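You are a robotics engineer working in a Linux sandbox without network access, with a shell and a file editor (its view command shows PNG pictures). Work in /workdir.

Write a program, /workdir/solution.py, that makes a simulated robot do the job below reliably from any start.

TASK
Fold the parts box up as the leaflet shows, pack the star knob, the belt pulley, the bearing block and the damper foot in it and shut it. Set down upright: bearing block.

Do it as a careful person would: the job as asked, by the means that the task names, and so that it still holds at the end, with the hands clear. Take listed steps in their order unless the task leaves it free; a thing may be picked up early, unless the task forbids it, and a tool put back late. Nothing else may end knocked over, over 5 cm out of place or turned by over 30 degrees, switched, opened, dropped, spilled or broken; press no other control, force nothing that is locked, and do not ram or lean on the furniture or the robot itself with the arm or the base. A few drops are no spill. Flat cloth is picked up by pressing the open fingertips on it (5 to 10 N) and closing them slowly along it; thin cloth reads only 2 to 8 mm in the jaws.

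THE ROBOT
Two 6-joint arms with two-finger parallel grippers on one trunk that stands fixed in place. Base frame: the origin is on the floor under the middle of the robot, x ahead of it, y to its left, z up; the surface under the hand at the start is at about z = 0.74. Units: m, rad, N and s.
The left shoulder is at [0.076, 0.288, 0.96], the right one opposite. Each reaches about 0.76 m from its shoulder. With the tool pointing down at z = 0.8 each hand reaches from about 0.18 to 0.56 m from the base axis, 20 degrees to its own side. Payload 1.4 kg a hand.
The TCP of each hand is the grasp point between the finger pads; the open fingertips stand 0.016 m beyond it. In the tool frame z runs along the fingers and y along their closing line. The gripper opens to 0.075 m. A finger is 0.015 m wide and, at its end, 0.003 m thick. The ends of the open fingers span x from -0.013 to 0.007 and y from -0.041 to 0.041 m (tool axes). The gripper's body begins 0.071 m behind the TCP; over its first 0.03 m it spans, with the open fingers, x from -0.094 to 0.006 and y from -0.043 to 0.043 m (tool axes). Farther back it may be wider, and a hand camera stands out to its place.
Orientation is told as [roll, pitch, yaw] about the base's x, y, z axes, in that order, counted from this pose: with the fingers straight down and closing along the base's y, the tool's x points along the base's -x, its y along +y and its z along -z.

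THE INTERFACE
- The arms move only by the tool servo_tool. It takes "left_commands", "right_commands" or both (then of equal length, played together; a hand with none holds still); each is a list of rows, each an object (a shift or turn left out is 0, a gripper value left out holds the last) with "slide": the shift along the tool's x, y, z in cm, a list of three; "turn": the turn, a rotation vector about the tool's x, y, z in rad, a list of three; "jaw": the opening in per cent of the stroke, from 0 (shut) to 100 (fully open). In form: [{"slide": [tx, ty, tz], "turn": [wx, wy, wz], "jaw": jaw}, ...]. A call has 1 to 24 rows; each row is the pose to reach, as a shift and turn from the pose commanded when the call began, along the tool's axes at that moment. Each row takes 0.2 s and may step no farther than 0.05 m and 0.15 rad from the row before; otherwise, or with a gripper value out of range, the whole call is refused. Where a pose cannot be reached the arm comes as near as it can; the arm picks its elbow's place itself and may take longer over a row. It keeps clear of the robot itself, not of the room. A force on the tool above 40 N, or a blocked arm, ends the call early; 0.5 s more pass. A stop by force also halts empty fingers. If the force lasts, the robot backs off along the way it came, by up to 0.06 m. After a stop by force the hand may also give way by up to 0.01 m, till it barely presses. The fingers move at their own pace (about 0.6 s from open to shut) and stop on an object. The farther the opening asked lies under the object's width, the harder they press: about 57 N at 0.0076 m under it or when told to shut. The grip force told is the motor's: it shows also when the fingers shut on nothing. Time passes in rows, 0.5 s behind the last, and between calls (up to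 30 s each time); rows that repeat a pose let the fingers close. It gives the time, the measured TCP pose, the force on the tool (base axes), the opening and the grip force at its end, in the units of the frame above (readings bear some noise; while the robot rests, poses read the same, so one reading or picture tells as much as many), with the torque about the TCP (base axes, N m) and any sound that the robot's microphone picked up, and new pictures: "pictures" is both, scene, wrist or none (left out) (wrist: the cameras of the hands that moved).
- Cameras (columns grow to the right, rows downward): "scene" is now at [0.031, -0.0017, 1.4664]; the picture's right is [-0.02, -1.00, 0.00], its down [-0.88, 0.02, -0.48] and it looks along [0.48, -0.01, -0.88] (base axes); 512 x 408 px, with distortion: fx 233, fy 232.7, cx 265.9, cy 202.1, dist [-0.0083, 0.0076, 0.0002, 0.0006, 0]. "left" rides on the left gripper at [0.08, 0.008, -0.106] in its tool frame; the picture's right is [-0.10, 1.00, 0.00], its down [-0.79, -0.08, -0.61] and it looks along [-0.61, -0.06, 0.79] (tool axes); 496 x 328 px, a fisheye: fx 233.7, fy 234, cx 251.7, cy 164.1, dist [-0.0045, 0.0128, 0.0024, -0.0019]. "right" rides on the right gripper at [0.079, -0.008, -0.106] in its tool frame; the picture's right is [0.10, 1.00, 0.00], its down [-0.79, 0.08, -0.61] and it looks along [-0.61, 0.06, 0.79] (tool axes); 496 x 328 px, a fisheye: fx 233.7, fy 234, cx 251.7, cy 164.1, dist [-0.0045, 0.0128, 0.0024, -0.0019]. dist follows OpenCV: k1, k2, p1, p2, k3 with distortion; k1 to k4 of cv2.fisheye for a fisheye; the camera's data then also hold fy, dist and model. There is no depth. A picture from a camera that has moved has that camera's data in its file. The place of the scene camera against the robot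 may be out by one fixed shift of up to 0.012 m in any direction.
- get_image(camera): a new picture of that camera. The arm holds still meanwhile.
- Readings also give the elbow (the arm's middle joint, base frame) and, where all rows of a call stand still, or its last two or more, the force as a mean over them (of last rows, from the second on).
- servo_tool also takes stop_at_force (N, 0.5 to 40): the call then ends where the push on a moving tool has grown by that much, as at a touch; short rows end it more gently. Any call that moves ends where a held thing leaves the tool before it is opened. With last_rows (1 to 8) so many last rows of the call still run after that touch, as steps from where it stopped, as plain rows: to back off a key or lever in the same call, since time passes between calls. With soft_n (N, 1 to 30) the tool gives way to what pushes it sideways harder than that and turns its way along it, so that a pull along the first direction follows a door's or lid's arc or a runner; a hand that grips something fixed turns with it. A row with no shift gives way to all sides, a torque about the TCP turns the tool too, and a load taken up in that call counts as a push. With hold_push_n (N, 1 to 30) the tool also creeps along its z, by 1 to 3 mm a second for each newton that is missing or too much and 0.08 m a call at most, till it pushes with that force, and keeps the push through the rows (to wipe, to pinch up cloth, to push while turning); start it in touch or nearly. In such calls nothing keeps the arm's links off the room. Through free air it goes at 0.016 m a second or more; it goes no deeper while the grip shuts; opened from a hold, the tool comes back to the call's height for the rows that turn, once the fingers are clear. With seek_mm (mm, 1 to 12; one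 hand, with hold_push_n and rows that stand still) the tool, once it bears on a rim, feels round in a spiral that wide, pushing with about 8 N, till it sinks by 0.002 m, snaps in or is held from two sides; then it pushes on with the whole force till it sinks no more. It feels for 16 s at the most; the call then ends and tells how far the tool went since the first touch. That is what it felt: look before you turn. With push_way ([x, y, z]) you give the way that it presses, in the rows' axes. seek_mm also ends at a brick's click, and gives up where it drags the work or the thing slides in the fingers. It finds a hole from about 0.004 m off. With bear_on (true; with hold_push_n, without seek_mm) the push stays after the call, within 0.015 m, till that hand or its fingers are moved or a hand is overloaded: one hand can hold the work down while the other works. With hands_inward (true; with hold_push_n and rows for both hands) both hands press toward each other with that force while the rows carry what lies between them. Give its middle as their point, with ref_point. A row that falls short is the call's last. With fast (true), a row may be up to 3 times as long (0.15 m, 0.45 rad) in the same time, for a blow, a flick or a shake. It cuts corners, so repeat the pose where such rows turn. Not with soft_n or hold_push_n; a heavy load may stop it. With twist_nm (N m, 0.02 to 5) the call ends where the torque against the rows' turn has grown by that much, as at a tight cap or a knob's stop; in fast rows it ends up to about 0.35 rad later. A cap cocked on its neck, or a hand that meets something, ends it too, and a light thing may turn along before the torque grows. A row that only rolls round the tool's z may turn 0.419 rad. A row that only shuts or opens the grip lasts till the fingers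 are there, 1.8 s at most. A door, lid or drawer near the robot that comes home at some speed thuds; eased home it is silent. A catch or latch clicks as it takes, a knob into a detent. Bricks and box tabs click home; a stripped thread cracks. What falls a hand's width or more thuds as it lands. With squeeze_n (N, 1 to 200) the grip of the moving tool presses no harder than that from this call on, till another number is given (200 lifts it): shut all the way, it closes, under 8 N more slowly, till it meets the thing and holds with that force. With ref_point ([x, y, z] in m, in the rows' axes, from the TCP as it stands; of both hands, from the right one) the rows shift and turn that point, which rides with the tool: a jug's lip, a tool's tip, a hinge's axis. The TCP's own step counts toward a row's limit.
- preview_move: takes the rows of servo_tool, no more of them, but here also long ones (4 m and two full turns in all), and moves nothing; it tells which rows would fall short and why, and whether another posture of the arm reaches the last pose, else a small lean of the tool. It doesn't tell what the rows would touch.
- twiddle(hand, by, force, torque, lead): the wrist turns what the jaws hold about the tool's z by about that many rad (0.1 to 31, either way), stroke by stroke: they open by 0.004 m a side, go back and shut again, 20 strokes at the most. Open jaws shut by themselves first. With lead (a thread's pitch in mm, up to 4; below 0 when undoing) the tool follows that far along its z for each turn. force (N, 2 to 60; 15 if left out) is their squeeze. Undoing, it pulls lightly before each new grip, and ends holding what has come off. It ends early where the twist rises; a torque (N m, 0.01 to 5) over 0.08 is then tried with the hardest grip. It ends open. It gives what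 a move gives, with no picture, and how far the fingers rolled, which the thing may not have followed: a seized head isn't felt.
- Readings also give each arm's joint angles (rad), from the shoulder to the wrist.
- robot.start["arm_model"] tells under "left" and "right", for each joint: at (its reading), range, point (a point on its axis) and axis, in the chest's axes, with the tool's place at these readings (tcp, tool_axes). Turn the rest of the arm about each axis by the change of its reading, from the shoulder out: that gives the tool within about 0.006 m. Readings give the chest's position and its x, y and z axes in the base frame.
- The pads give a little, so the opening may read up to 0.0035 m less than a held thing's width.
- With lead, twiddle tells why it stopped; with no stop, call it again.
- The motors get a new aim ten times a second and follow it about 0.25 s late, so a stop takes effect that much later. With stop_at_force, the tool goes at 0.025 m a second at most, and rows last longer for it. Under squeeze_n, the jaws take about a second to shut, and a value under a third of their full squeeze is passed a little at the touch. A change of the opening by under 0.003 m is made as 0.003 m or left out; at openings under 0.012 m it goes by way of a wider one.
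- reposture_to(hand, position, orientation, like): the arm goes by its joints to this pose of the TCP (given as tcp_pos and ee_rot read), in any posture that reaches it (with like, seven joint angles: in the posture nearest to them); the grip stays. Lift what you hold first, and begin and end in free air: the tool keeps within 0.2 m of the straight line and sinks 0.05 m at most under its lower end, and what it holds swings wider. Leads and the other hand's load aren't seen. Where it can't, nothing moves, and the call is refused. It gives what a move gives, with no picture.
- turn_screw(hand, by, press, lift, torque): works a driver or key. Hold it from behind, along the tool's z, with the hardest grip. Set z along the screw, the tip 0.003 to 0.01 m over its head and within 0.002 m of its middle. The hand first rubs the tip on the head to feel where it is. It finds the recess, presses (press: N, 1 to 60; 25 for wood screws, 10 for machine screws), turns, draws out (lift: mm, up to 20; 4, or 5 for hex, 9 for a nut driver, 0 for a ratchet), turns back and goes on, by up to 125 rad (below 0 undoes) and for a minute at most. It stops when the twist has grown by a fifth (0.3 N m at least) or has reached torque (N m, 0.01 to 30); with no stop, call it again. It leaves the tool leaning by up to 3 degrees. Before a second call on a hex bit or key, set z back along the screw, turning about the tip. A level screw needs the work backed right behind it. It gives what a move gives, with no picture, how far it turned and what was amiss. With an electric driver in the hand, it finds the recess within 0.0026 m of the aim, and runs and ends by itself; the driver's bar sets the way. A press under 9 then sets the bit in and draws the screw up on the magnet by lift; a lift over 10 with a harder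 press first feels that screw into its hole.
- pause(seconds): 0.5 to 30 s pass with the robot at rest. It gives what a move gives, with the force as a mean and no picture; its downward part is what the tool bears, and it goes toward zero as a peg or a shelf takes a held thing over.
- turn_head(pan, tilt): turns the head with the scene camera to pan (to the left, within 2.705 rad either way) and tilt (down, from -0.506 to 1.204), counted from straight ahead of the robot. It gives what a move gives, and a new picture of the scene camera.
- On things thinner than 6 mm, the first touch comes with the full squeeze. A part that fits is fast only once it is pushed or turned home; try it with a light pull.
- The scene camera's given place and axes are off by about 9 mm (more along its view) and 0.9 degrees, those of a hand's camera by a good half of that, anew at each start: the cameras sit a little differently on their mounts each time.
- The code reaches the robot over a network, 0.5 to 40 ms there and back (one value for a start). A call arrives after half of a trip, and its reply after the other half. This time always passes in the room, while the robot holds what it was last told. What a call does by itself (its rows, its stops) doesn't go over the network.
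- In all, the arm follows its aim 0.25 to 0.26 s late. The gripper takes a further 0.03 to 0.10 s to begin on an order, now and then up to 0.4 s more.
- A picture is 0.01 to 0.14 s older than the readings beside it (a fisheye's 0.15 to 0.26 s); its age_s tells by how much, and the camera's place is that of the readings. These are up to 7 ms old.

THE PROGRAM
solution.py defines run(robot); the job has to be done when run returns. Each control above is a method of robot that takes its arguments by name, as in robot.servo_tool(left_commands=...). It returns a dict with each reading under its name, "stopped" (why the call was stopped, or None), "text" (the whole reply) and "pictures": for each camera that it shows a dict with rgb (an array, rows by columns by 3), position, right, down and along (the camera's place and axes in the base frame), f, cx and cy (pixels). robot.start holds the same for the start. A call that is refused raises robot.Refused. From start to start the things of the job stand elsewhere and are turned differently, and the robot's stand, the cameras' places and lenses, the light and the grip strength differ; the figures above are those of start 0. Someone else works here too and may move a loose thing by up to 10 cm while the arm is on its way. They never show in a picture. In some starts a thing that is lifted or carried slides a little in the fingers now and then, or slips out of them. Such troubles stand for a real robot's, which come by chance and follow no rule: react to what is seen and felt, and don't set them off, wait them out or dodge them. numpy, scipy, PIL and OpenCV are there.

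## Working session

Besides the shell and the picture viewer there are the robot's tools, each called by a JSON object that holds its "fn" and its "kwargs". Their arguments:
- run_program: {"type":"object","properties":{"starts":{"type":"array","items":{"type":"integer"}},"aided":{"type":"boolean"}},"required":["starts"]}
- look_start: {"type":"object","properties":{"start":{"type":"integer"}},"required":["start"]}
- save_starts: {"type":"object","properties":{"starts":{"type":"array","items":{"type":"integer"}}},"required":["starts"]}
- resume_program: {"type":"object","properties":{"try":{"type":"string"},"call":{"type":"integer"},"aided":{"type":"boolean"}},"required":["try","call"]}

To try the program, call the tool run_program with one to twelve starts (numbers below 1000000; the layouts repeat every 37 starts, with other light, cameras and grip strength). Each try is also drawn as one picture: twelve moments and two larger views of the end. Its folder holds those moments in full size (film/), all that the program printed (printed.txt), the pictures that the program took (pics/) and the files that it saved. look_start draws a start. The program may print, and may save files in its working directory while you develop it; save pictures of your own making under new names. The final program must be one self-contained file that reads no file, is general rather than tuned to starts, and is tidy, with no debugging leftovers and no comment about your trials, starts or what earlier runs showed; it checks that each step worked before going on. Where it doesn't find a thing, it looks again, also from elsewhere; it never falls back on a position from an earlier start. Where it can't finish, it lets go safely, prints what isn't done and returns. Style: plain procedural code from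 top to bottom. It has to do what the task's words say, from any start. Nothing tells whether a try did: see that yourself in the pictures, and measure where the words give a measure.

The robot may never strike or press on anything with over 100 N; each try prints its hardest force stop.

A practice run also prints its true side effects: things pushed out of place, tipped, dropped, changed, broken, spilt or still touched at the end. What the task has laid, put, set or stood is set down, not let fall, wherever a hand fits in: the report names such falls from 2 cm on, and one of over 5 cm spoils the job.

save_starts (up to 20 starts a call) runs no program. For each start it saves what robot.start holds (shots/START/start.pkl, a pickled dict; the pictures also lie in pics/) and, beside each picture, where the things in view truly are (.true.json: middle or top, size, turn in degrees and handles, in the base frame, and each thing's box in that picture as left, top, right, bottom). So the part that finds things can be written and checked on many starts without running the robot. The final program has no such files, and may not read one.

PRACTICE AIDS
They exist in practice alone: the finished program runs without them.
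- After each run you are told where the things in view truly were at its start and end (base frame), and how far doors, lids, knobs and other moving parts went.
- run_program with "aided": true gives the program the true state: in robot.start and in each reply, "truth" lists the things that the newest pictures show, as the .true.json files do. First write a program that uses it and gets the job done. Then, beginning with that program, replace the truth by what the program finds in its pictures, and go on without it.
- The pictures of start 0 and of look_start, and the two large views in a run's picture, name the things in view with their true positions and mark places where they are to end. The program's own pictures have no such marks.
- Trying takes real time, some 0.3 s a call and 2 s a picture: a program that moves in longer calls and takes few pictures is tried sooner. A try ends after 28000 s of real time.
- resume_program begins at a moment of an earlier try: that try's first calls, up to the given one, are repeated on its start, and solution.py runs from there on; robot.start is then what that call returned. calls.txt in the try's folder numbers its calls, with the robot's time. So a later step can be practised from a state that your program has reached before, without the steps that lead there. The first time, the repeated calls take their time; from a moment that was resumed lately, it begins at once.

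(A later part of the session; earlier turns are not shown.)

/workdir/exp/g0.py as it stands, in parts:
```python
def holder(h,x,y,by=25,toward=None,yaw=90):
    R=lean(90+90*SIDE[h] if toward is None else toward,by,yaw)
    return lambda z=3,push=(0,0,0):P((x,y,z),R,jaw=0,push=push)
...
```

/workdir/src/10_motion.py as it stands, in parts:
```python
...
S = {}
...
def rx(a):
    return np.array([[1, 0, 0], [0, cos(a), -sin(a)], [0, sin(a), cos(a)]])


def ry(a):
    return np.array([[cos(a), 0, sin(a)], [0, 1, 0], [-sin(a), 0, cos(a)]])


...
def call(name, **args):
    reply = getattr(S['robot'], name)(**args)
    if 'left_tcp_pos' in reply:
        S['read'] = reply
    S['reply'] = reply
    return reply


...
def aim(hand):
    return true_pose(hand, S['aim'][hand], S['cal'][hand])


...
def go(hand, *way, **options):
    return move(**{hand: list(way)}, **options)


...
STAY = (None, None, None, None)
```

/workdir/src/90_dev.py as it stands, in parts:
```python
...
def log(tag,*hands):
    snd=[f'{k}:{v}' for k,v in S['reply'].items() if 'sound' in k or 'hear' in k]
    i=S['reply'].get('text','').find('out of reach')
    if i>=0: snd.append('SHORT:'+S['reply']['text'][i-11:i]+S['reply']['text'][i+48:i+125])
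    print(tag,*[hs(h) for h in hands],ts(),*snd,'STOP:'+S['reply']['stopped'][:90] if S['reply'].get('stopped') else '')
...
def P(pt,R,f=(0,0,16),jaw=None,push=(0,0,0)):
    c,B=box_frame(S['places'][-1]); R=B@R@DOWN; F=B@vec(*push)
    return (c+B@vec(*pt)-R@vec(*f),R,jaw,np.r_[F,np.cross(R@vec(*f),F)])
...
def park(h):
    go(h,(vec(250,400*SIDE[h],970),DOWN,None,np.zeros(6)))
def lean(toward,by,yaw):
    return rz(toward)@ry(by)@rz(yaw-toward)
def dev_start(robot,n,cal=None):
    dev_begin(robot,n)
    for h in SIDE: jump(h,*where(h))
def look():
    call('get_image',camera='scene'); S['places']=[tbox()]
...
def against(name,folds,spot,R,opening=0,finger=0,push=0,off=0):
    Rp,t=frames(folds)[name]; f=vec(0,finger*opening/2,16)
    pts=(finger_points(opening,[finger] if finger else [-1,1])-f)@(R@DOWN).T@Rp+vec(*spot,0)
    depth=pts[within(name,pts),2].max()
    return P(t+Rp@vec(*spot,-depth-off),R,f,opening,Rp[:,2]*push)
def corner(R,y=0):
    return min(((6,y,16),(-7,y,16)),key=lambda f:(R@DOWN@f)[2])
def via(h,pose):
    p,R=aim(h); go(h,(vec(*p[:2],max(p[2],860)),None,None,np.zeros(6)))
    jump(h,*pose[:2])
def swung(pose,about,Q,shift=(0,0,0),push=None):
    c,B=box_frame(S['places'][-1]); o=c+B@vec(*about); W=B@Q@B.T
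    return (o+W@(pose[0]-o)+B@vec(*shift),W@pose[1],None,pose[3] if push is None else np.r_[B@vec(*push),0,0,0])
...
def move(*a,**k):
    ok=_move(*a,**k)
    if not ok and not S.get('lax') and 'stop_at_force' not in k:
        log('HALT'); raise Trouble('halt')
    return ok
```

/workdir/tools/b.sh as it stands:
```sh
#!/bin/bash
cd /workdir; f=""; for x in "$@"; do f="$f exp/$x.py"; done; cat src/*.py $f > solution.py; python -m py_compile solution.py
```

{"fn": "resume_program", "kwargs": {"try": "024_start32", "call": 26, "aided": true}}

```text
start 32: the program ran to its end; ended at 87 s after 16 calls; force stops 0; side effects: none; picture: runs/037_start32/film.png
truly, at the start (base frame, m): parts box middle [0.428, 0.115, 0.741], turned -88.0 degrees; star knob middle [0.292, -0.097, 0.756], turned -109.0 degrees; parts box inside top [0.43, 0.115, 0.743], turned -88.0 degrees; belt pulley middle [0.269, -0.165, 0.755], turned -109.0 degrees; bearing block middle [0.385, -0.129, 0.758], turned -19.0 degrees; damper foot middle [0.362, -0.197, 0.756], turned -109.0 degrees; order tray middle [0.328, -0.147, 0.747], turned -109.0 degrees; parts box wall top middle [0.31, 0.111, 0.741], turned to -0.0 degrees (shut 90.0, open 0.0); parts box front wall middle [0.335, 0.112, 0.741], turned to -0.0 degrees (shut 90.0, open 0.0); parts box inner wall middle [0.285, 0.111, 0.741], turned to 0.0 degrees (shut 90.0, open 0.0); parts box right front ear middle [0.336, 0.004, 0.741], turned to -0.0 degrees (shut 90.0, open 0.0); parts box left front ear middle [0.33, 0.22, 0.741], turned to -0.0 degrees (shut 90.0, open 0.0); parts box right side middle [0.431, 0.007, 0.741], turned to 0.0 degrees (shut 90.0, open 0.0); parts box left side middle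 [0.425, 0.223, 0.741], turned to 0.0 degrees (shut 90.0, open 0.0); parts box back wall middle [0.521, 0.117, 0.741], turned to -0.0 degrees (shut 90.0, open 0.0); parts box right back ear middle [0.523, 0.009, 0.741], turned to 0.0 degrees (shut 90.0, open 0.0)
truly, at the end (base frame, m): parts box middle [0.427, 0.114, 0.742], turned -88.0 degrees; star knob middle [0.292, -0.097, 0.756], turned -109.0 degrees; parts box inside top [0.429, 0.114, 0.743], turned -88.0 degrees; belt pulley middle [0.269, -0.165, 0.755], turned -109.0 degrees; bearing block middle [0.385, -0.129, 0.758], turned -19.0 degrees; damper foot middle [0.362, -0.197, 0.756], turned -109.0 degrees; parts box left side middle [0.425, 0.199, 0.763], turned to 94.3 degrees (shut 90.0, open 0.0); parts box right side middle [0.43, 0.024, 0.763], turned to 78.8 degrees (shut 90.0, open 0.0); parts box left front ear middle [0.336, 0.214, 0.764], turned to -40.8 degrees (shut 90.0, open 0.0); parts box left back ear middle [0.511, 0.217, 0.764], turned to -40.8 degrees (shut 90.0, open 0.0); parts box right front ear middle [0.335, 0.02, 0.762], turned to -1.4 degrees (shut 90.0, open 0.0); parts box right back ear middle [0.522, 0.026, 0.762], turned to -1.3 degrees (shut 90.0, open 0.0); parts box front wall middle [0.334, 0.112, 0.742], turned to 0.0 degrees (shut 90.0, open 0.0); parts box back wall middle [0.521, 0.117, 0.742], turned to 0.0 degrees (shut 90.0, open 0.0); parts box wall top middle [0.309, 0.111, 0.742], turned to -0.0 degrees (shut 90.0, open 0.0); parts box inner wall middle [0.285, 0.11, 0.742], turned to -0.0 degrees (shut 90.0, open 0.0)
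truly, parts that move: parts box wall top turns from 90 (shut) to 0 (open) degrees: -0 at the start, -0 to -0 on the way, -0 at the end; parts box front wall turns from 90 (shut) to 0 (open) degrees: -0 at the start, -0 to -0 on the way, 0 at the end; parts box inner wall turns from 90 (shut) to 0 (open) degrees: 0 at the start, 0 to 0 on the way, -0 at the end; parts box right front ear turns from 90 (shut) to 0 (open) degrees: -0 at the start, -1.4 to -0 on the way, -1.4 at the end; parts box left front ear turns from 90 (shut) to 0 (open) degrees: -0 at the start, -74.1 to -0 on the way, -40.8 at the end; parts box right side turns from 90 (shut) to 0 (open) degrees: 0 at the start, 0 to 78.8 on the way, 78.8 at the end; parts box left side turns from 90 (shut) to 0 (open) degrees: 0 at the start, 0 to 159.3 on the way, 94.3 at the end; parts box back wall turns from 90 (shut) to 0 (open) degrees: -0 at the start, -0 to -0 on the way, 0 at the end
140 l e[ 1.1 -1.1  0.2] F[-2  0  5] g0 [427 114 -88] RS79 LS136 RFE-1 LFE-3 RBE-1 LBE-3 
145 l e[ 1.6 -1.3 -0.3] F[-5 -1  8] g0 [427 114 -88] RS79 LS141 RFE-1 LFE-14 RBE-1 LBE-14 
150 l e[ 2.3 -1.8 -0.7] F[-6 -1 12] g0 [427 114 -88] RS79 LS147 RFE-1 LFE-28 RBE-1 LBE-28 
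155 l e[ 3.1 -1.5 -3.2] F[-6  1 13] g0 [427 114 -88] RS79 LS156 RFE-1 LFE-60 RBE-1 LBE-59 
held l e[ 3.9 -1.4 -4.8] F[-5  2 11] g0 [427 114 -88] RS79 LS159 RFE-1 LFE-74 RBE-1 LBE-74 
side done [427 114 -88] RS79 LS94 RFE-1 LFE-41 RBE-1 LBE-41
```

```bash
cd /workdir
cat > exp/g3.py <<'E'
def over(s,top=149,F=12):
    w,h=('right','left') if s>0 else ('left','right'); name=w+' side'
    hold=holder(h,-45*s,0,28)
    R=lean(90-90*s,25,90)
    def arc(a,push,off=0): return against(name,{name:a},(s*(86.5+35),0),R,0,0,push,off)
    go(h,hold(80)); go(w,P((s*110,0,80),R,jaw=0))
    go(h,hold(8),hold(),hold(push=(0,0,-20)),step=10)
    go(w,arc(79,0,5),*[arc(a,4) for a in range(80,136,11)],arc(top,F),STAY,step=8); log(top,w)
    call('pause',seconds=6); look(); log('held',w)
    go(w,*[arc(a,0) for a in range(140,75,-10)],P((s*110,0,80),R),step=10)
    go(h,hold(),hold(80)); look(); log('side done')
def ear(s,e,top=148,side=88,first=-25):
    w,h=('right','left') if s>0 else ('left','right'); name=w+(' front ear' if e<0 else ' back ear')
    hold=holder(h,-40*s,-25*e,28)
    def arc(a,push=1,off=0,up=0):
        t=np.clip((a-50)/40,0,1)
        R=lean(90-s*(90+20+a*.3),30-8*t,90-35*s)
        p=against(name,{w+' side':side,name:a},(s*(96+20*t),e*(68.2+48-10*t)),R,push=push*1.0,off=off)
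        return (p[0]+[0,0,up],*p[1:])
    move(**{h:[hold(80),hold(8)],w:[arc(first,0,10,70),arc(first,0,10)]})
    go(h,hold(),hold(push=(0,0,-15)),step=10)
    for a0,a1 in ((first,60),(65,top)):
        go(w,*[arc(a) for a in np.linspace(a0,a1,12)],step=10,pictures='wrist'); log(a1,w)
    call('pause',seconds=6)
    go(w,*[arc(a,0) for a in range(top,70,-15)],arc(70,0,0,60),step=15)
    go(h,hold(),hold(80)); look(); log('ear done')
def run(robot):
    dev_start(robot,32); look()
    over(-1); over(1); ear(1,-1); ear(-1,-1)
E
tools/b.sh g0 g3
```

```text
(no output)
```

{"fn": "resume_program", "kwargs": {"try": "024_start32", "call": 26, "aided": true}}

```text
start 32: the program ran to its end; ended at 143 s after 37 calls; force stops 0; side effects: none; picture: runs/038_start32/film.png
truly, at the start (base frame, m): parts box middle [0.428, 0.115, 0.741], turned -88.0 degrees; star knob middle [0.292, -0.097, 0.756], turned -109.0 degrees; parts box inside top [0.43, 0.115, 0.743], turned -88.0 degrees; belt pulley middle [0.269, -0.165, 0.755], turned -109.0 degrees; bearing block middle [0.385, -0.129, 0.758], turned -19.0 degrees; damper foot middle [0.362, -0.197, 0.756], turned -109.0 degrees; order tray middle [0.328, -0.147, 0.747], turned -109.0 degrees; parts box wall top middle [0.31, 0.111, 0.741], turned to -0.0 degrees (shut 90.0, open 0.0); parts box front wall middle [0.335, 0.112, 0.741], turned to -0.0 degrees (shut 90.0, open 0.0); parts box inner wall middle [0.285, 0.111, 0.741], turned to 0.0 degrees (shut 90.0, open 0.0); parts box right front ear middle [0.336, 0.004, 0.741], turned to -0.0 degrees (shut 90.0, open 0.0); parts box left front ear middle [0.33, 0.22, 0.741], turned to -0.0 degrees (shut 90.0, open 0.0); parts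 box right side middle [0.431, 0.007, 0.741], turned to 0.0 degrees (shut 90.0, open 0.0); parts box left side middle [0.425, 0.223, 0.741], turned to 0.0 degrees (shut 90.0, open 0.0); parts box back wall middle [0.521, 0.117, 0.741], turned to -0.0 degrees (shut 90.0, open 0.0); parts box right back ear middle [0.523, 0.009, 0.741], turned to 0.0 degrees (shut 90.0, open 0.0)
truly, at the end (base frame, m): parts box middle [0.427, 0.114, 0.742], turned -88.0 degrees; star knob middle [0.292, -0.097, 0.756], turned -109.0 degrees; parts box inside top [0.429, 0.114, 0.743], turned -88.0 degrees; belt pulley middle [0.269, -0.165, 0.755], turned -109.0 degrees; bearing block middle [0.385, -0.129, 0.758], turned -19.0 degrees; damper foot middle [0.362, -0.197, 0.756], turned -109.0 degrees; parts box left front ear middle [0.354, 0.173, 0.764], turned to 82.2 degrees (shut 90.0, open 0.0); parts box right side middle [0.43, 0.026, 0.763], turned to 86.4 degrees (shut 90.0, open 0.0); parts box right back ear middle [0.522, 0.024, 0.763], turned to -11.4 degrees (shut 90.0, open 0.0); parts box front wall middle [0.334, 0.112, 0.742], turned to 0.0 degrees (shut 90.0, open 0.0); parts box wall top middle [0.309, 0.111, 0.742], turned to -0.0 degrees (shut 90.0, open 0.0); parts box right front ear middle [0.358, 0.051, 0.765], turned to 84.4 degrees (shut 90.0, open 0.0); parts box inner wall middle [0.285, 0.11, 0.742], turned to -0.0 degrees (shut 90.0, open 0.0); parts box back wall middle [0.521, 0.117, 0.742], turned to 0.0 degrees (shut 90.0, open 0.0); parts box left side middle [0.425, 0.202, 0.763], turned to 87.0 degrees (shut 90.0, open 0.0); parts box left back ear middle [0.517, 0.21, 0.763], turned to -13.1 degrees (shut 90.0, open 0.0)
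truly, parts that move: parts box wall top turns from 90 (shut) to 0 (open) degrees: -0 at the start, -0 to -0 on the way, -0 at the end; parts box front wall turns from 90 (shut) to 0 (open) degrees: -0 at the start, -0 to -0 on the way, 0 at the end; parts box inner wall turns from 90 (shut) to 0 (open) degrees: 0 at the start, 0 to 0 on the way, -0 at the end; parts box right front ear turns from 90 (shut) to 0 (open) degrees: -0 at the start, -26.9 to 143.9 on the way, 84.4 at the end; parts box left front ear turns from 90 (shut) to 0 (open) degrees: -0 at the start, -29.5 to 140.3 on the way, 82.2 at the end; parts box right side turns from 90 (shut) to 0 (open) degrees: 0 at the start, 0 to 145.7 on the way, 86.4 at the end; parts box left side turns from 90 (shut) to 0 (open) degrees: 0 at the start, 0 to 147 on the way, 87 at the end; parts box back wall turns from 90 (shut) to 0 (open) degrees: -0 at the start, -0 to -0 on the way, 0 at the end
149 l e[ 0.7 -2.1  0.1] F[-6  0 13] g0 [427 114 -88] RS79 LS143 RFE-1 LFE-17 RBE-1 LBE-17 
held l e[ 1.9 -2.  -1.8] F[-5  1 11] g0 [427 114 -88] RS79 LS147 RFE-1 LFE-30 RBE-1 LBE-30 
side done [427 114 -88] RS79 LS87 RFE-1 LFE-13 RBE-1 LBE-13 
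149 r e[-1.8 -0.8 -0.2] F[ 5  1 11] g0 [427 114 -88] RS142 LS85 RFE-15 LFE-13 RBE-15 LBE-13 
held r e[-2.9 -0.8 -1.4] F[5 2 9] g0 [427 114 -88] RS146 LS84 RFE-27 LFE-13 RBE-27 LBE-13 
side done [427 114 -88] RS86 LS84 RFE-11 LFE-13 RBE-11 LBE-13 
60 r e[ 1.8  0.  -0.7] F[ 0  1 -3] g0 [427 114 -88] RS84 LS84 RFE48 LFE-13 RBE-11 LBE-13 
148 r e[ 2.9 -2.8 -1.8] F[ 2 -3  0] g0 [427 114 -88] RS88 LS84 RFE144 LFE-13 RBE-11 LBE-13 
ear done [427 114 -88] RS86 LS84 RFE84 LFE-13 RBE-11 LBE-13 
60 l e[-1.6  0.7  0.3] F[ 0 -1 -2] g0 [427 114 -88] RS86 LS84 RFE84 LFE50 
148 l e[-2.2 -3.3 -1. ] F[ 1 -1  0] g0 [427 114 -88] RS86 LS89 RFE84 LFE140 
ear done [427 114 -88] RS86 LS87 RFE84 LFE82 LBE-13
```

```bash
cd /workdir; tail -1 runs/038*/calls.txt
cat > exp/g2.py <<'E'
def front_tip(top=50):
    h='left'
    go('right',(aim('right')[0]+[0,-60,40],None,None,None)); park('right')
    R=rx(-15)@lean(180,3,90)
    at=lambda up,jaw:P((-86.5-(22+up)*.05,-38,23+up),R,(0,0,0),jaw)
    via(h,at(80,26)); go(h,at(60,26),at(0,26),step=15)
    go(h,at(0,0),STAY,STAY,STAY,squeeze_n=40)
    g=at(0,0)
    go(h,*[swung(g,(0,-71.6,0),rx(t),(0,0,3)) for t in np.linspace(0,top,5)],step=10); log(top,h)
    call('pause',seconds=3)
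    go(h,*[swung(g,(0,-71.6,0),rx(t),(0,0,1)) for t in np.linspace(top,0,6)],step=15)
    go(h,at(0,26),STAY,STAY,at(70,26)); look(); log('tipped')
def front_roll(X=20):
    w,h='right','left'
    hold=holder(h,-38,32,25,toward=-158,yaw=43)
    R=ry(26)@lean(-90,8,180); g=50
    def on(f,r,i,s,push=2,off=0): return against('inner',{'front':f,'rim':r,'inner':i},(X,-121.5-s),R,np.clip(f*.6,14,50) if r<10 else 50,-1,push,off)
    go(h,hold(90),hold(8)); go(h,hold(),hold(push=(0,0,-20)),step=10)
    via(w,P((X,-175,90),R,(0,-7,16),14))
    go(w,P((X,-175,15),R,(0,-7,16),14),step=15)
    go(w,*[on(*k) for k in ((22,2,2,29,0),(45,6,5,27),(70,8,7,30),(90,8,7,33),(92,15,12,33,4),(92,35,13,33,4))],step=6,pictures='wrist'); log('up',w)
    for k in ((92,55,14,33,4),(91,75,15,32,4),(90,88,25,31,4),(90,90,42,30,4)):
        go(w,on(*k),step=4,pictures='wrist'); log(k,w)
    R=ry(26)@lean(-90,0,180)
    for yi,yo,z in ((-48,-80,22),(-55,-75,16),(-60,-73,13),(-63.5,-72,13)):
        go(w,P((X,(yi+yo)/2,z),R,corner(R),yi-yo),STAY,step=4,pictures='wrist'); log((yi,z),w)
    go(w,(None,None,24,None),STAY,STAY); go(w,P((X,-68,80),R)); go(h,hold(),hold(80)); look(); log('done')
def run(robot):
    dev_start(robot,32); look()
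    front_tip(); front_roll()
E
tools/b.sh g0 g2
```

```text
63 142.8 s get_image
```

{"fn": "resume_program", "kwargs": {"try": "038_start32", "call": 63, "aided": true}}

```text
start 32: the program crashed; ended at 190 s after 27 calls; force stops 0; side effects: order box is still touched; order box front is still touched; order box inner is still touched; picture: runs/039_start32/film.png
truly, at the start (base frame, m): parts box middle [0.428, 0.115, 0.741], turned -88.0 degrees; star knob middle [0.292, -0.097, 0.756], turned -109.0 degrees; parts box inside top [0.43, 0.115, 0.743], turned -88.0 degrees; belt pulley middle [0.269, -0.165, 0.755], turned -109.0 degrees; bearing block middle [0.385, -0.129, 0.758], turned -19.0 degrees; damper foot middle [0.362, -0.197, 0.756], turned -109.0 degrees; order tray middle [0.328, -0.147, 0.747], turned -109.0 degrees; parts box wall top middle [0.31, 0.111, 0.741], turned to -0.0 degrees (shut 90.0, open 0.0); parts box front wall middle [0.335, 0.112, 0.741], turned to -0.0 degrees (shut 90.0, open 0.0); parts box inner wall middle [0.285, 0.111, 0.741], turned to 0.0 degrees (shut 90.0, open 0.0); parts box right front ear middle [0.336, 0.004, 0.741], turned to -0.0 degrees (shut 90.0, open 0.0); parts box left front ear middle [0.33, 0.22, 0.741], turned to -0.0 degrees (shut 90.0, open 0.0); parts box right side middle [0.431, 0.007, 0.741], turned to 0.0 degrees (shut 90.0, open 0.0); parts box left side middle [0.425, 0.223, 0.741], turned to 0.0 degrees (shut 90.0, open 0.0); parts box back wall middle [0.521, 0.117, 0.741], turned to -0.0 degrees (shut 90.0, open 0.0); parts box right back ear middle [0.523, 0.009, 0.741], turned to 0.0 degrees (shut 90.0, open 0.0)
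truly, at the end (base frame, m): parts box middle [0.428, 0.114, 0.741], turned -88.0 degrees; star knob middle [0.292, -0.097, 0.756], turned -109.0 degrees; parts box inside top [0.43, 0.114, 0.743], turned -88.0 degrees; belt pulley middle [0.269, -0.165, 0.755], turned -109.0 degrees; bearing block middle [0.385, -0.129, 0.758], turned -19.0 degrees; damper foot middle [0.362, -0.197, 0.756], turned -109.0 degrees; parts box wall top middle [0.361, 0.111, 0.784], turned to 97.8 degrees (shut 90.0, open 0.0); parts box inner wall middle [0.373, 0.112, 0.764], turned to 56.8 degrees (shut 90.0, open 0.0); parts box front wall middle [0.357, 0.111, 0.763], turned to 90.5 degrees (shut 90.0, open 0.0); parts box right front ear middle [0.363, 0.052, 0.763], turned to 91.1 degrees (shut 90.0, open 0.0); parts box left side middle [0.425, 0.2, 0.763], turned to 90.6 degrees (shut 90.0, open 0.0); parts box left back ear middle [0.517, 0.21, 0.763], turned to -13.1 degrees (shut 90.0, open 0.0); parts box back wall middle [0.522, 0.118, 0.742], turned to 0.0 degrees (shut 90.0, open 0.0); parts box left front ear middle [0.358, 0.17, 0.763], turned to 90.8 degrees (shut 90.0, open 0.0); parts box right side middle [0.432, 0.028, 0.763], turned to 90.6 degrees (shut 90.0, open 0.0); parts box right back ear middle [0.524, 0.027, 0.763], turned to -11.4 degrees (shut 90.0, open 0.0)
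truly, parts that move: parts box wall top turns from 90 (shut) to 0 (open) degrees: -0 at the start, -0 to 98.5 on the way, 97.8 at the end; parts box front wall turns from 90 (shut) to 0 (open) degrees: -0 at the start, -0 to 90.9 on the way, 90.5 at the end; parts box inner wall turns from 90 (shut) to 0 (open) degrees: 0 at the start, 0 to 56.8 on the way, 56.8 at the end; parts box right front ear turns from 90 (shut) to 0 (open) degrees: -0 at the start, -26.9 to 143.9 on the way, 91.1 at the end; parts box left front ear turns from 90 (shut) to 0 (open) degrees: -0 at the start, -29.5 to 140.3 on the way, 90.8 at the end; parts box right side turns from 90 (shut) to 0 (open) degrees: 0 at the start, 0 to 145.7 on the way, 90.6 at the end; parts box left side turns from 90 (shut) to 0 (open) degrees: 0 at the start, 0 to 147 on the way, 90.6 at the end; parts box back wall turns from 90 (shut) to 0 (open) degrees: -0 at the start, -0.9 to 0.1 on the way, 0 at the end
50 l e[0.6 0.3 1. ] F[0 2 2] g2 [402 114 -87 z800 t49] RS86 LS86 RFE84 LFE82 RBE-11 LBE-13 FW44 WT4 IW2 BW-1 
tipped [428 114 -88] RS86 LS87 RFE84 LFE82 LBE-13 FW22 WT1 IW1 
up r e[ 1.2 -3.3 -0.7] F[ 3 -5  5] g50 [428 114 -88] RS84 LS84 RFE93 LFE93 RBE-11 LBE-13 FW91 WT30 IW12 
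(92, 55, 14, 33, 4) r e[ 0.8 -3.6 -1.5] F[ 2 -2  4] g50 [428 114 -88] RS84 LS84 RFE96 LFE96 RBE-11 LBE-13 FW91 WT56 IW12 
(91, 75, 15, 32, 4) r e[ 0.4 -3.9 -1. ] F[0 0 7] g50 [428 114 -88] RS87 LS87 RFE99 LFE99 RBE-11 LBE-13 FW91 WT78 IW13 
(90, 88, 25, 31, 4) r e[-0.9 -5.3 -0.5] F[0 0 7] g50 [428 114 -88] RS91 LS91 RFE94 LFE94 RBE-11 LBE-13 FW91 WT98 IW17 
(90, 90, 42, 30, 4) r e[-2.7 -0.4  0.8] F[1 1 7] g50 [428 114 -88] RS91 LS91 RFE93 LFE93 RBE-11 LBE-13 FW91 WT98 IW28 
(-48, 22) r e[0.7 6.4 1.5] F[ 4 -2  4] g32 [428 114 -88] RS91 LS91 RFE92 LFE92 RBE-11 LBE-13 FW91 WT98 IW32 
HALT [428 114 -88] RS91 LS91 RFE91 LFE91 RBE-11 LBE-13 FW90 WT98 IW57 STOP:stopped in row 3 (right hand): the held thing left the tool; the commanded pose is now the
Traceback (most recent call last):
  File "solution.py", line 722, in run
    front_tip(); front_roll()
                 ~~~~~~~~~~^^
  File "solution.py", line 718, in front_roll
    go(w,P((X,(yi+yo)/2,z),R,corner(R),yi-yo),STAY,step=4,pictures='wrist'); log((yi,z),w)
    ~~^^^^^^^^^^^^^^^^^^^^^^^^^^^^^^^^^^^^^^^^^^^^^^^^^^^^^^^^^^^^^^^^^^^^^
  File "solution.py", line 216, in go
    return move(**{hand: list(way)}, **options)
  File "solution.py", line 653, in move
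    log('HALT'); raise Trouble('halt')
                 ^^^^^^^^^^^^^^^^^^^^^
<run_path>.Trouble: halt
```

```bash
cd /workdir; grep -c . runs/039*/calls.txt; sed -n '74,84p' runs/039*/calls.txt | cut -c1-50 | tr '\n' ';'
python - <<'E'
s=open('exp/g2.py').read()
a=s.index("    go(w,*[on(*k) for k in ((22"); b=s.index("    go(w,(None,None,24,None)")
s=s[:a]+"""    go(w,*[on(*k) for k in ((22,2,2,29,0),(45,6,5,27),(70,8,7,30),(90,8,7,33),(92,15,12,33,4),(92,35,13,33,4),(92,55,14,33,4),(91,75,15,32,4),(90,92,21,30,4),(90,97,35,29,4))],step=6); log('up',w)
    R=ry(26)@lean(-90,0,180)
    go(w,P((X,-68.2,17),R,corner(R),46,(0,0,-3)),STAY,step=4,pictures='wrist'); log('down',w)
    for g in (25,16,11,8.5,7):
        go(w,(None,None,g,None),STAY,STAY,pictures='wrist'); log(g,w); print(S['reply']['text'][:200] if 'click' in S['reply']['text'] else '')
"""+s[b:]
s=s.replace("14,50) if r<10 else 50","14,46) if r<10 else 46").replace("front_tip(); front_roll()","front_roll()")
open('exp/g2.py','w').write(s)
E
tools/b.sh g0 g2
```

```text
90
74 161.2 s pause;75 163.9 s servo_tool;76 165.6 s servo_tool;77 165.7 s get_image;78 168.6 s servo_tool;79 169.9 s servo_tool;80 170.6 s servo_tool;81 172.4 s reposture_to;82 174.4 s servo_tool;83 179.8 s servo_tool;84 182.1 s servo_tool;
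```

{"fn": "resume_program", "kwargs": {"try": "039_start32", "call": 77, "aided": true}}

```text
start 32: the program ran to its end; ended at 199 s after 20 calls; force stops 0; side effects: none; picture: runs/040_start32/film.png
truly, at the start (base frame, m): parts box middle [0.428, 0.115, 0.741], turned -88.0 degrees; star knob middle [0.292, -0.097, 0.756], turned -109.0 degrees; parts box inside top [0.43, 0.115, 0.743], turned -88.0 degrees; belt pulley middle [0.269, -0.165, 0.755], turned -109.0 degrees; bearing block middle [0.385, -0.129, 0.758], turned -19.0 degrees; damper foot middle [0.362, -0.197, 0.756], turned -109.0 degrees; order tray middle [0.328, -0.147, 0.747], turned -109.0 degrees; parts box wall top middle [0.31, 0.111, 0.741], turned to -0.0 degrees (shut 90.0, open 0.0); parts box front wall middle [0.335, 0.112, 0.741], turned to -0.0 degrees (shut 90.0, open 0.0); parts box inner wall middle [0.285, 0.111, 0.741], turned to 0.0 degrees (shut 90.0, open 0.0); parts box right front ear middle [0.336, 0.004, 0.741], turned to -0.0 degrees (shut 90.0, open 0.0); parts box left front ear middle [0.33, 0.22, 0.741], turned to -0.0 degrees (shut 90.0, open 0.0); parts box right side middle [0.431, 0.007, 0.741], turned to 0.0 degrees (shut 90.0, open 0.0); parts box left side middle [0.425, 0.223, 0.741], turned to 0.0 degrees (shut 90.0, open 0.0); parts box back wall middle [0.521, 0.117, 0.741], turned to -0.0 degrees (shut 90.0, open 0.0); parts box right back ear middle [0.523, 0.009, 0.741], turned to 0.0 degrees (shut 90.0, open 0.0)
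truly, at the end (base frame, m): parts box middle [0.429, 0.114, 0.741], turned -87.0 degrees; star knob middle [0.292, -0.097, 0.756], turned -109.0 degrees; parts box inside top [0.43, 0.114, 0.743], turned -87.0 degrees; belt pulley middle [0.269, -0.165, 0.755], turned -109.0 degrees; bearing block middle [0.385, -0.129, 0.758], turned -19.0 degrees; damper foot middle [0.362, -0.197, 0.756], turned -109.0 degrees; parts box inner wall middle [0.349, 0.11, 0.795], turned to 35.9 degrees (shut 90.0, open 0.0); parts box wall top middle [0.331, 0.109, 0.778], turned to 54.8 degrees (shut 90.0, open 0.0); parts box right front ear middle [0.361, 0.05, 0.765], turned to 84.4 degrees (shut 90.0, open 0.0); parts box front wall middle [0.344, 0.11, 0.758], turned to 50.8 degrees (shut 90.0, open 0.0); parts box left side middle [0.425, 0.201, 0.763], turned to 87.1 degrees (shut 90.0, open 0.0); parts box left back ear middle [0.517, 0.211, 0.763], turned to -13.1 degrees (shut 90.0, open 0.0); parts box left front ear middle [0.355, 0.171, 0.764], turned to 84.7 degrees (shut 90.0, open 0.0); parts box right side middle [0.433, 0.026, 0.763], turned to 86.4 degrees (shut 90.0, open 0.0); parts box back wall middle [0.522, 0.118, 0.742], turned to 0.0 degrees (shut 90.0, open 0.0); parts box right back ear middle [0.525, 0.025, 0.763], turned to -11.3 degrees (shut 90.0, open 0.0)
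truly, parts that move: parts box wall top turns from 90 (shut) to 0 (open) degrees: -0 at the start, -0 to 98.5 on the way, 54.8 at the end; parts box front wall turns from 90 (shut) to 0 (open) degrees: -0 at the start, -0 to 90.7 on the way, 50.8 at the end; parts box inner wall turns from 90 (shut) to 0 (open) degrees: 0 at the start, 0 to 69.2 on the way, 35.9 at the end; parts box right front ear turns from 90 (shut) to 0 (open) degrees: -0 at the start, -0 to 93.4 on the way, 84.4 at the end; parts box left front ear turns from 90 (shut) to 0 (open) degrees: -0 at the start, -0 to 93.4 on the way, 84.7 at the end; parts box right side turns from 90 (shut) to 0 (open) degrees: 0 at the start, 0 to 90.6 on the way, 86.4 at the end; parts box left side turns from 90 (shut) to 0 (open) degrees: 0 at the start, 0 to 90.6 on the way, 87.1 at the end; parts box back wall turns from 90 (shut) to 0 (open) degrees: -0 at the start, -0.9 to 0.1 on the way, 0 at the end
up r e[-2.8  0.   1.1] F[0 1 6] g46 [428 114 -88] RS91 LS91 RFE93 LFE93 RBE-11 LBE-13 FW91 WT98 IW29 
down r e[-0.4  8.1  1.2] F[ 2 -1  5] g46 [428 114 -88] RS91 LS91 RFE92 LFE92 RBE-11 LBE-13 FW91 WT98 IW32 
25 r e[-0.7  7.   0.4] F[ 1 -1  3] g25 [428 114 -88] RS91 LS91 RFE91 LFE91 RBE-11 LBE-13 FW90 WT98 IW50 

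16 r e[-0.3  4.7  0.2] F[ 3 -2  3] g20 [428 114 -88] RS91 LS91 RFE90 LFE90 RBE-11 LBE-13 FW89 WT97 IW60 

11 r e[-0.2  4.4  0.2] F[1 0 6] g19 [428 114 -88] RS90 LS90 RFE90 LFE90 RBE-11 LBE-13 FW89 WT93 IW66 

8.5 r e[0.  4.5 0.2] F[ 0 -1  6] g18 [429 114 -88] RS89 LS89 RFE90 LFE90 RBE-11 LBE-13 FW89 WT92 IW68 

7 r e[0.1 4.6 0.2] F[1 0 6] g18 [429 114 -88] RS89 LS89 RFE90 LFE90 RBE-11 LBE-13 FW89 WT91 IW69 

done [429 114 -87] RS86 LS87 RFE84 LFE85 RBE-11 LBE-13 FW51 WT55 IW36
```

```bash
cd /workdir; sed -i 's/P((X,-68.2,17),R,corner(R),46,(0,0,-3)),STAY/P((X,-68.2,17),R,corner(R),46,(0,0,-3)),P((X,-68.2,3.5),R,corner(R),46,(0,-2,-2)),STAY/' exp/g2.py; tools/b.sh g0 g2
```

```text
(no output)
```

{"fn": "resume_program", "kwargs": {"try": "039_start32", "call": 77, "aided": true}}

```text
start 32: the program crashed; ended at 192 s after 14 calls; force stops 0; side effects: order box is still touched; order box inner is still touched; picture: runs/041_start32/film.png
truly, at the start (base frame, m): parts box middle [0.428, 0.115, 0.741], turned -88.0 degrees; star knob middle [0.292, -0.097, 0.756], turned -109.0 degrees; parts box inside top [0.43, 0.115, 0.743], turned -88.0 degrees; belt pulley middle [0.269, -0.165, 0.755], turned -109.0 degrees; bearing block middle [0.385, -0.129, 0.758], turned -19.0 degrees; damper foot middle [0.362, -0.197, 0.756], turned -109.0 degrees; order tray middle [0.328, -0.147, 0.747], turned -109.0 degrees; parts box wall top middle [0.31, 0.111, 0.741], turned to -0.0 degrees (shut 90.0, open 0.0); parts box front wall middle [0.335, 0.112, 0.741], turned to -0.0 degrees (shut 90.0, open 0.0); parts box inner wall middle [0.285, 0.111, 0.741], turned to 0.0 degrees (shut 90.0, open 0.0); parts box right front ear middle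 [0.336, 0.004, 0.741], turned to -0.0 degrees (shut 90.0, open 0.0); parts box left front ear middle [0.33, 0.22, 0.741], turned to -0.0 degrees (shut 90.0, open 0.0); parts box right side middle [0.431, 0.007, 0.741], turned to 0.0 degrees (shut 90.0, open 0.0); parts box left side middle [0.425, 0.223, 0.741], turned to 0.0 degrees (shut 90.0, open 0.0); parts box back wall middle [0.521, 0.117, 0.741], turned to -0.0 degrees (shut 90.0, open 0.0); parts box right back ear middle [0.523, 0.009, 0.741], turned to 0.0 degrees (shut 90.0, open 0.0)
truly, at the end (base frame, m): parts box middle [0.428, 0.114, 0.741], turned -88.0 degrees; star knob middle [0.292, -0.097, 0.756], turned -109.0 degrees; parts box inside top [0.43, 0.114, 0.743], turned -88.0 degrees; belt pulley middle [0.269, -0.165, 0.755], turned -109.0 degrees; bearing block middle [0.385, -0.129, 0.758], turned -19.0 degrees; damper foot middle [0.362, -0.197, 0.756], turned -109.0 degrees; parts box front wall middle [0.356, 0.111, 0.763], turned to 89.7 degrees (shut 90.0, open 0.0); parts box inner wall middle [0.363, 0.112, 0.765], turned to 105.2 degrees (shut 90.0, open 0.0); parts box wall top middle [0.359, 0.112, 0.785], turned to 74.7 degrees (shut 90.0, open 0.0); parts box right front ear middle [0.362, 0.052, 0.764], turned to 89.6 degrees (shut 90.0, open 0.0); parts box left side middle [0.425, 0.201, 0.763], turned to 89.0 degrees (shut 90.0, open 0.0); parts box left back ear middle [0.516, 0.21, 0.763], turned to -13.1 degrees (shut 90.0, open 0.0); parts box back wall middle [0.521, 0.117, 0.742], turned to 0.0 degrees (shut 90.0, open 0.0); parts box left front ear middle [0.357, 0.171, 0.763], turned to 89.6 degrees (shut 90.0, open 0.0); parts box right side middle [0.431, 0.027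, 0.763], turned to 88.4 degrees (shut 90.0, open 0.0); parts box right back ear middle [0.523, 0.025, 0.763], turned to -11.3 degrees (shut 90.0, open 0.0)
truly, parts that move: parts box wall top turns from 90 (shut) to 0 (open) degrees: -0 at the start, -0 to 98.5 on the way, 74.7 at the end; parts box front wall turns from 90 (shut) to 0 (open) degrees: -0 at the start, -0 to 90.7 on the way, 89.7 at the end; parts box inner wall turns from 90 (shut) to 0 (open) degrees: 0 at the start, 0 to 105.2 on the way, 105.2 at the end; parts box right front ear turns from 90 (shut) to 0 (open) degrees: -0 at the start, -0 to 93.4 on the way, 89.6 at the end; parts box left front ear turns from 90 (shut) to 0 (open) degrees: -0 at the start, -0 to 93.4 on the way, 89.6 at the end; parts box right side turns from 90 (shut) to 0 (open) degrees: 0 at the start, 0 to 90.7 on the way, 88.4 at the end; parts box left side turns from 90 (shut) to 0 (open) degrees: 0 at the start, 0 to 90.7 on the way, 89 at the end; parts box back wall turns from 90 (shut) to 0 (open) degrees: -0 at the start, -0 to -0 on the way, 0 at the end
up r e[-2.9  0.6  1.4] F[0 2 7] g46 [428 114 -88] RS91 LS91 RFE93 LFE93 RBE-11 LBE-13 FW91 WT98 IW27 
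down r e[-1.7  5.3 -0.3] F[1 2 3] g46 [428 114 -88] RS91 LS91 RFE92 LFE91 RBE-11 LBE-13 FW90 WT98 IW44 
25 r e[-1.6  4.8 -0.8] F[0 2 3] g25 [428 114 -88] RS91 LS91 RFE90 LFE90 RBE-11 LBE-13 FW88 WT98 IW60 

16 r e[-0.9  2.9 -1.1] F[-1  2  6] g18 [428 114 -88] RS88 LS89 RFE90 LFE90 RBE-11 LBE-13 FW89 WT79 IW87 

HALT [428 114 -88] RS88 LS89 RFE90 LFE90 RBE-11 LBE-13 FW90 WT75 IW105 STOP:stopped in row 2 (right hand): the held thing left the tool; the commanded pose is now the
Traceback (most recent call last):
  File "solution.py", line 721, in run
    front_roll()
    ~~~~~~~~~~^^
  File "solution.py", line 717, in front_roll
    go(w,(None,None,g,None),STAY,STAY,pictures='wrist'); log(g,w); print(S['reply']['text'][:200] if 'click' in S['reply']['text'] else '')
    ~~^^^^^^^^^^^^^^^^^^^^^^^^^^^^^^^^^^^^^^^^^^^^^^^^^
  File "solution.py", line 216, in go
    return move(**{hand: list(way)}, **options)
  File "solution.py", line 653, in move
    log('HALT'); raise Trouble('halt')
                 ^^^^^^^^^^^^^^^^^^^^^
<run_path>.Trouble: halt
```

```bash
cd /workdir; python - <<'E'
s=open('exp/g2.py').read()
a=s.index("    for g in (25"); b=s.index("    go(w,(None,None,24,None)")
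s=s[:a]+"""    S['lax']=True
    for g in (14,8,6,10.5):
        go(w,(None,None,g,None),STAY,STAY,STAY,pictures='wrist'); log(g,w); print(S['reply']['stopped'] or '')
    call('pause',seconds=2); look(); log('wait',w)
"""+s[b:]
open('exp/g2.py','w').write(s)
E
tools/b.sh g0 g2
```

```text
(no output)
```

{"fn": "resume_program", "kwargs": {"try": "039_start32", "call": 77, "aided": true}}

```text
start 32: the program ran to its end; ended at 201 s after 21 calls; force stops 0; side effects: none; picture: runs/042_start32/film.png
truly, at the start (base frame, m): parts box middle [0.428, 0.115, 0.741], turned -88.0 degrees; star knob middle [0.292, -0.097, 0.756], turned -109.0 degrees; parts box inside top [0.43, 0.115, 0.743], turned -88.0 degrees; belt pulley middle [0.269, -0.165, 0.755], turned -109.0 degrees; bearing block middle [0.385, -0.129, 0.758], turned -19.0 degrees; damper foot middle [0.362, -0.197, 0.756], turned -109.0 degrees; order tray middle [0.328, -0.147, 0.747], turned -109.0 degrees; parts box wall top middle [0.31, 0.111, 0.741], turned to -0.0 degrees (shut 90.0, open 0.0); parts box front wall middle [0.335, 0.112, 0.741], turned to -0.0 degrees (shut 90.0, open 0.0); parts box inner wall middle [0.285, 0.111, 0.741], turned to 0.0 degrees (shut 90.0, open 0.0); parts box right front ear middle [0.336, 0.004, 0.741], turned to -0.0 degrees (shut 90.0, open 0.0); parts box left front ear middle [0.33, 0.22, 0.741], turned to -0.0 degrees (shut 90.0, open 0.0); parts box right side middle [0.431, 0.007, 0.741], turned to 0.0 degrees (shut 90.0, open 0.0); parts box left side middle [0.425, 0.223, 0.741], turned to 0.0 degrees (shut 90.0, open 0.0); parts box back wall middle [0.521, 0.117, 0.741], turned to -0.0 degrees (shut 90.0, open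 0.0); parts box right back ear middle [0.523, 0.009, 0.741], turned to 0.0 degrees (shut 90.0, open 0.0)
truly, at the end (base frame, m): parts box middle [0.428, 0.114, 0.742], turned -88.0 degrees; star knob middle [0.292, -0.097, 0.756], turned -109.0 degrees; parts box inside top [0.43, 0.114, 0.743], turned -88.0 degrees; belt pulley middle [0.269, -0.165, 0.755], turned -109.0 degrees; bearing block middle [0.385, -0.129, 0.758], turned -19.0 degrees; damper foot middle [0.362, -0.197, 0.756], turned -109.0 degrees; parts box wall top middle [0.36, 0.111, 0.785], turned to 75.5 degrees (shut 90.0, open 0.0); parts box inner wall middle [0.364, 0.111, 0.765], turned to 103.2 degrees (shut 90.0, open 0.0); parts box front wall middle [0.357, 0.111, 0.763], turned to 89.5 degrees (shut 90.0, open 0.0); parts box right front ear middle [0.362, 0.051, 0.764], turned to 89.5 degrees (shut 90.0, open 0.0); parts box left side middle [0.425, 0.201, 0.763], turned to 88.9 degrees (shut 90.0, open 0.0); parts box left back ear middle [0.517, 0.21, 0.763], turned to -13.1 degrees (shut 90.0, open 0.0); parts box left front ear middle [0.358, 0.171, 0.764], turned to 89.5 degrees (shut 90.0, open 0.0); parts box right side middle [0.432, 0.027, 0.763], turned to 88.4 degrees (shut 90.0, open 0.0); parts box back wall middle [0.522, 0.117, 0.742], turned to 0.0 degrees (shut 90.0, open 0.0); parts box right back ear middle [0.524, 0.025, 0.763], turned to -11.3 degrees (shut 90.0, open 0.0)
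truly, parts that move: parts box wall top turns from 90 (shut) to 0 (open) degrees: -0 at the start, -0 to 98.5 on the way, 75.5 at the end; parts box front wall turns from 90 (shut) to 0 (open) degrees: -0 at the start, -0 to 90.7 on the way, 89.5 at the end; parts box inner wall turns from 90 (shut) to 0 (open) degrees: 0 at the start, 0 to 110.4 on the way, 103.2 at the end; parts box right front ear turns from 90 (shut) to 0 (open) degrees: -0 at the start, -0 to 93.4 on the way, 89.5 at the end; parts box left front ear turns from 90 (shut) to 0 (open) degrees: -0 at the start, -0 to 93.3 on the way, 89.5 at the end; parts box right side turns from 90 (shut) to 0 (open) degrees: 0 at the start, 0 to 90.7 on the way, 88.4 at the end; parts box left side turns from 90 (shut) to 0 (open) degrees: 0 at the start, 0 to 90.7 on the way, 88.9 at the end; parts box back wall turns from 90 (shut) to 0 (open) degrees: -0 at the start, -0 to 0.1 on the way, 0 at the end
up r e[-2.9  0.   1.4] F[0 2 6] g45 [429 114 -88] RS91 LS91 RFE93 LFE93 RBE-11 LBE-13 FW91 WT98 IW29 
down r e[-1.4  5.6  0. ] F[0 2 2] g45 [428 114 -88] RS91 LS91 RFE92 LFE91 RBE-11 LBE-13 FW90 WT98 IW45 
14 r e[-0.6  2.6 -0.8] F[1 0 4] g16 [428 114 -88] RS88 LS89 RFE90 LFE90 RBE-11 LBE-13 FW89 WT74 IW96 

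8 r e[-0.6 -0.1 -0.6] F[-1  1  6] g9 [428 114 -88] RS88 LS89 RFE90 LFE90 RBE-11 LBE-13 FW90 WT70 IW110 

6 r e[-0.6 -0.2 -0.6] F[-1  2  6] g9 [428 114 -88] RS88 LS89 RFE90 LFE90 RBE-11 LBE-13 FW90 WT70 IW110 

10.5 r e[-0.8 -1.  -0.5] F[-1  2  5] g11 [428 114 -88] RS88 LS89 RFE90 LFE90 RBE-11 LBE-13 FW90 WT74 IW106 

wait r e[-0.8 -1.1 -0.6] F[-3  3  5] g11 [428 114 -88] RS88 LS89 RFE90 LFE90 RBE-11 LBE-13 FW90 WT74 IW105 
done [428 114 -88] RS88 LS89 RFE90 LFE90 RBE-11 LBE-13 FW90 WT76 IW103
```

```bash
cd /workdir; tail -1 runs/042*/calls.txt; grep -il "click" runs/042*/* 2>/dev/null; python - <<'E'
s=open('src/90_dev.py').read()
s+='''_call=call
def call(name,**a):
    r=_call(name,**a)
    for l in r.get('text','').splitlines():
        if any(w in l.lower() for w in ('click','sound','heard','thud','micro')): print('  SOUND',l[:120])
    return r
'''
open('src/90_dev.py','w').write(s)
E
cat > exp/g4.py <<'E'
def run(robot):
    dev_start(robot,32); look()
    w='right'; R=lean(0,10,90)
    at=lambda z,f=0:P((0,-68,z),R,jaw=0,push=(0,0,-f))
    via(w,at(80)); go(w,at(50),at(47),step=10)
    for f in (5,10,15,20,25,30):
        go(w,at(46,f),STAY,pictures='wrist'); log(f,w)
    go(w,at(47),at(100),pictures='both'); look(); log('done')
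E
tools/b.sh g0 g4
```

```text
98 200.8 s get_image
```

{"fn": "resume_program", "kwargs": {"try": "042_start32", "call": 98, "aided": true}}

```text
start 32: the program crashed; ended at 203 s after 5 calls; force stops 0; side effects: none; picture: runs/043_start32/film.png
truly, at the start (base frame, m): parts box middle [0.428, 0.115, 0.741], turned -88.0 degrees; star knob middle [0.292, -0.097, 0.756], turned -109.0 degrees; parts box inside top [0.43, 0.115, 0.743], turned -88.0 degrees; belt pulley middle [0.269, -0.165, 0.755], turned -109.0 degrees; bearing block middle [0.385, -0.129, 0.758], turned -19.0 degrees; damper foot middle [0.362, -0.197, 0.756], turned -109.0 degrees; order tray middle [0.328, -0.147, 0.747], turned -109.0 degrees; parts box wall top middle [0.31, 0.111, 0.741], turned to -0.0 degrees (shut 90.0, open 0.0); parts box front wall middle [0.335, 0.112, 0.741], turned to -0.0 degrees (shut 90.0, open 0.0); parts box inner wall middle [0.285, 0.111, 0.741], turned to 0.0 degrees (shut 90.0, open 0.0); parts box right front ear middle [0.336, 0.004, 0.741], turned to -0.0 degrees (shut 90.0, open 0.0); parts box left front ear middle [0.33, 0.22, 0.741], turned to -0.0 degrees (shut 90.0, open 0.0); parts box right side middle [0.431, 0.007, 0.741], turned to 0.0 degrees (shut 90.0, open 0.0); parts box left side middle [0.425, 0.223, 0.741], turned to 0.0 degrees (shut 90.0, open 0.0); parts box back wall middle [0.521, 0.117, 0.741], turned to -0.0 degrees (shut 90.0, open 0.0); parts box right back ear middle [0.523, 0.009, 0.741], turned to 0.0 degrees (shut 90.0, open 0.0)
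truly, at the end (base frame, m): parts box middle [0.428, 0.114, 0.742], turned -88.0 degrees; star knob middle [0.292, -0.097, 0.756], turned -109.0 degrees; parts box inside top [0.43, 0.114, 0.743], turned -88.0 degrees; belt pulley middle [0.269, -0.165, 0.755], turned -109.0 degrees; bearing block middle [0.385, -0.129, 0.758], turned -19.0 degrees; damper foot middle [0.362, -0.197, 0.756], turned -109.0 degrees; parts box wall top middle [0.36, 0.111, 0.785], turned to 75.5 degrees (shut 90.0, open 0.0); parts box left side middle [0.425, 0.201, 0.763], turned to 88.9 degrees (shut 90.0, open 0.0); parts box inner wall middle [0.364, 0.111, 0.765], turned to 103.2 degrees (shut 90.0, open 0.0); parts box front wall middle [0.357, 0.111, 0.763], turned to 89.5 degrees (shut 90.0, open 0.0); parts box right front ear middle [0.362, 0.051, 0.764], turned to 89.5 degrees (shut 90.0, open 0.0); parts box left back ear middle [0.517, 0.21, 0.763], turned to -13.1 degrees (shut 90.0, open 0.0); parts box left front ear middle [0.358, 0.171, 0.764], turned to 89.5 degrees (shut 90.0, open 0.0); parts box back wall middle [0.522, 0.117, 0.742], turned to 0.0 degrees (shut 90.0, open 0.0); parts box right side middle [0.432, 0.027, 0.763], turned to 88.4 degrees (shut 90.0, open 0.0); parts box right back ear middle [0.524, 0.025, 0.763], turned to -11.3 degrees (shut 90.0, open 0.0)
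truly, parts that move: parts box wall top turns from 90 (shut) to 0 (open) degrees: -0 at the start, -0 to 98.5 on the way, 75.5 at the end; parts box front wall turns from 90 (shut) to 0 (open) degrees: -0 at the start, -0 to 90.7 on the way, 89.5 at the end; parts box inner wall turns from 90 (shut) to 0 (open) degrees: 0 at the start, 0 to 110.4 on the way, 103.2 at the end; parts box right front ear turns from 90 (shut) to 0 (open) degrees: -0 at the start, -0 to 93.4 on the way, 89.5 at the end; parts box left front ear turns from 90 (shut) to 0 (open) degrees: -0 at the start, -0 to 93.3 on the way, 89.5 at the end; parts box right side turns from 90 (shut) to 0 (open) degrees: 0 at the start, 0 to 90.7 on the way, 88.4 at the end; parts box left side turns from 90 (shut) to 0 (open) degrees: 0 at the start, 0 to 90.7 on the way, 88.9 at the end; parts box back wall turns from 90 (shut) to 0 (open) degrees: -0 at the start, -0 to 0.1 on the way, 0 at the end
Traceback (most recent call last):
  File "solution.py", line 703, in run
    via(w,at(80)); go(w,at(50),at(47),step=10)
    ~~~^^^^^^^^^^
  File "solution.py", line 645, in via
    jump(h,*pose[:2])
    ~~~~^^^^^^^^^^^^^
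  File "solution.py", line 169, in jump
    call('reposture_to', hand=hand, position=(p / 1000).tolist(), orientation=Rot.from_matrix(R @ DOWN).as_euler('xyz').tolist())
    ~~~~^^^^^^^^^^^^^^^^^^^^^^^^^^^^^^^^^^^^^^^^^^^^^^^^^^^^^^^^^^^^^^^^^^^^^^^^^^^^^^^^^^^^^^^^^^^^^^^^^^^^^^^^^^^^^^^^^^^^^^^^^
  File "solution.py", line 657, in call
    r=_call(name,**a)
  File "solution.py", line 120, in call
    reply = getattr(S['robot'], name)(**args)
Refused: it found no way there; nothing moved
```

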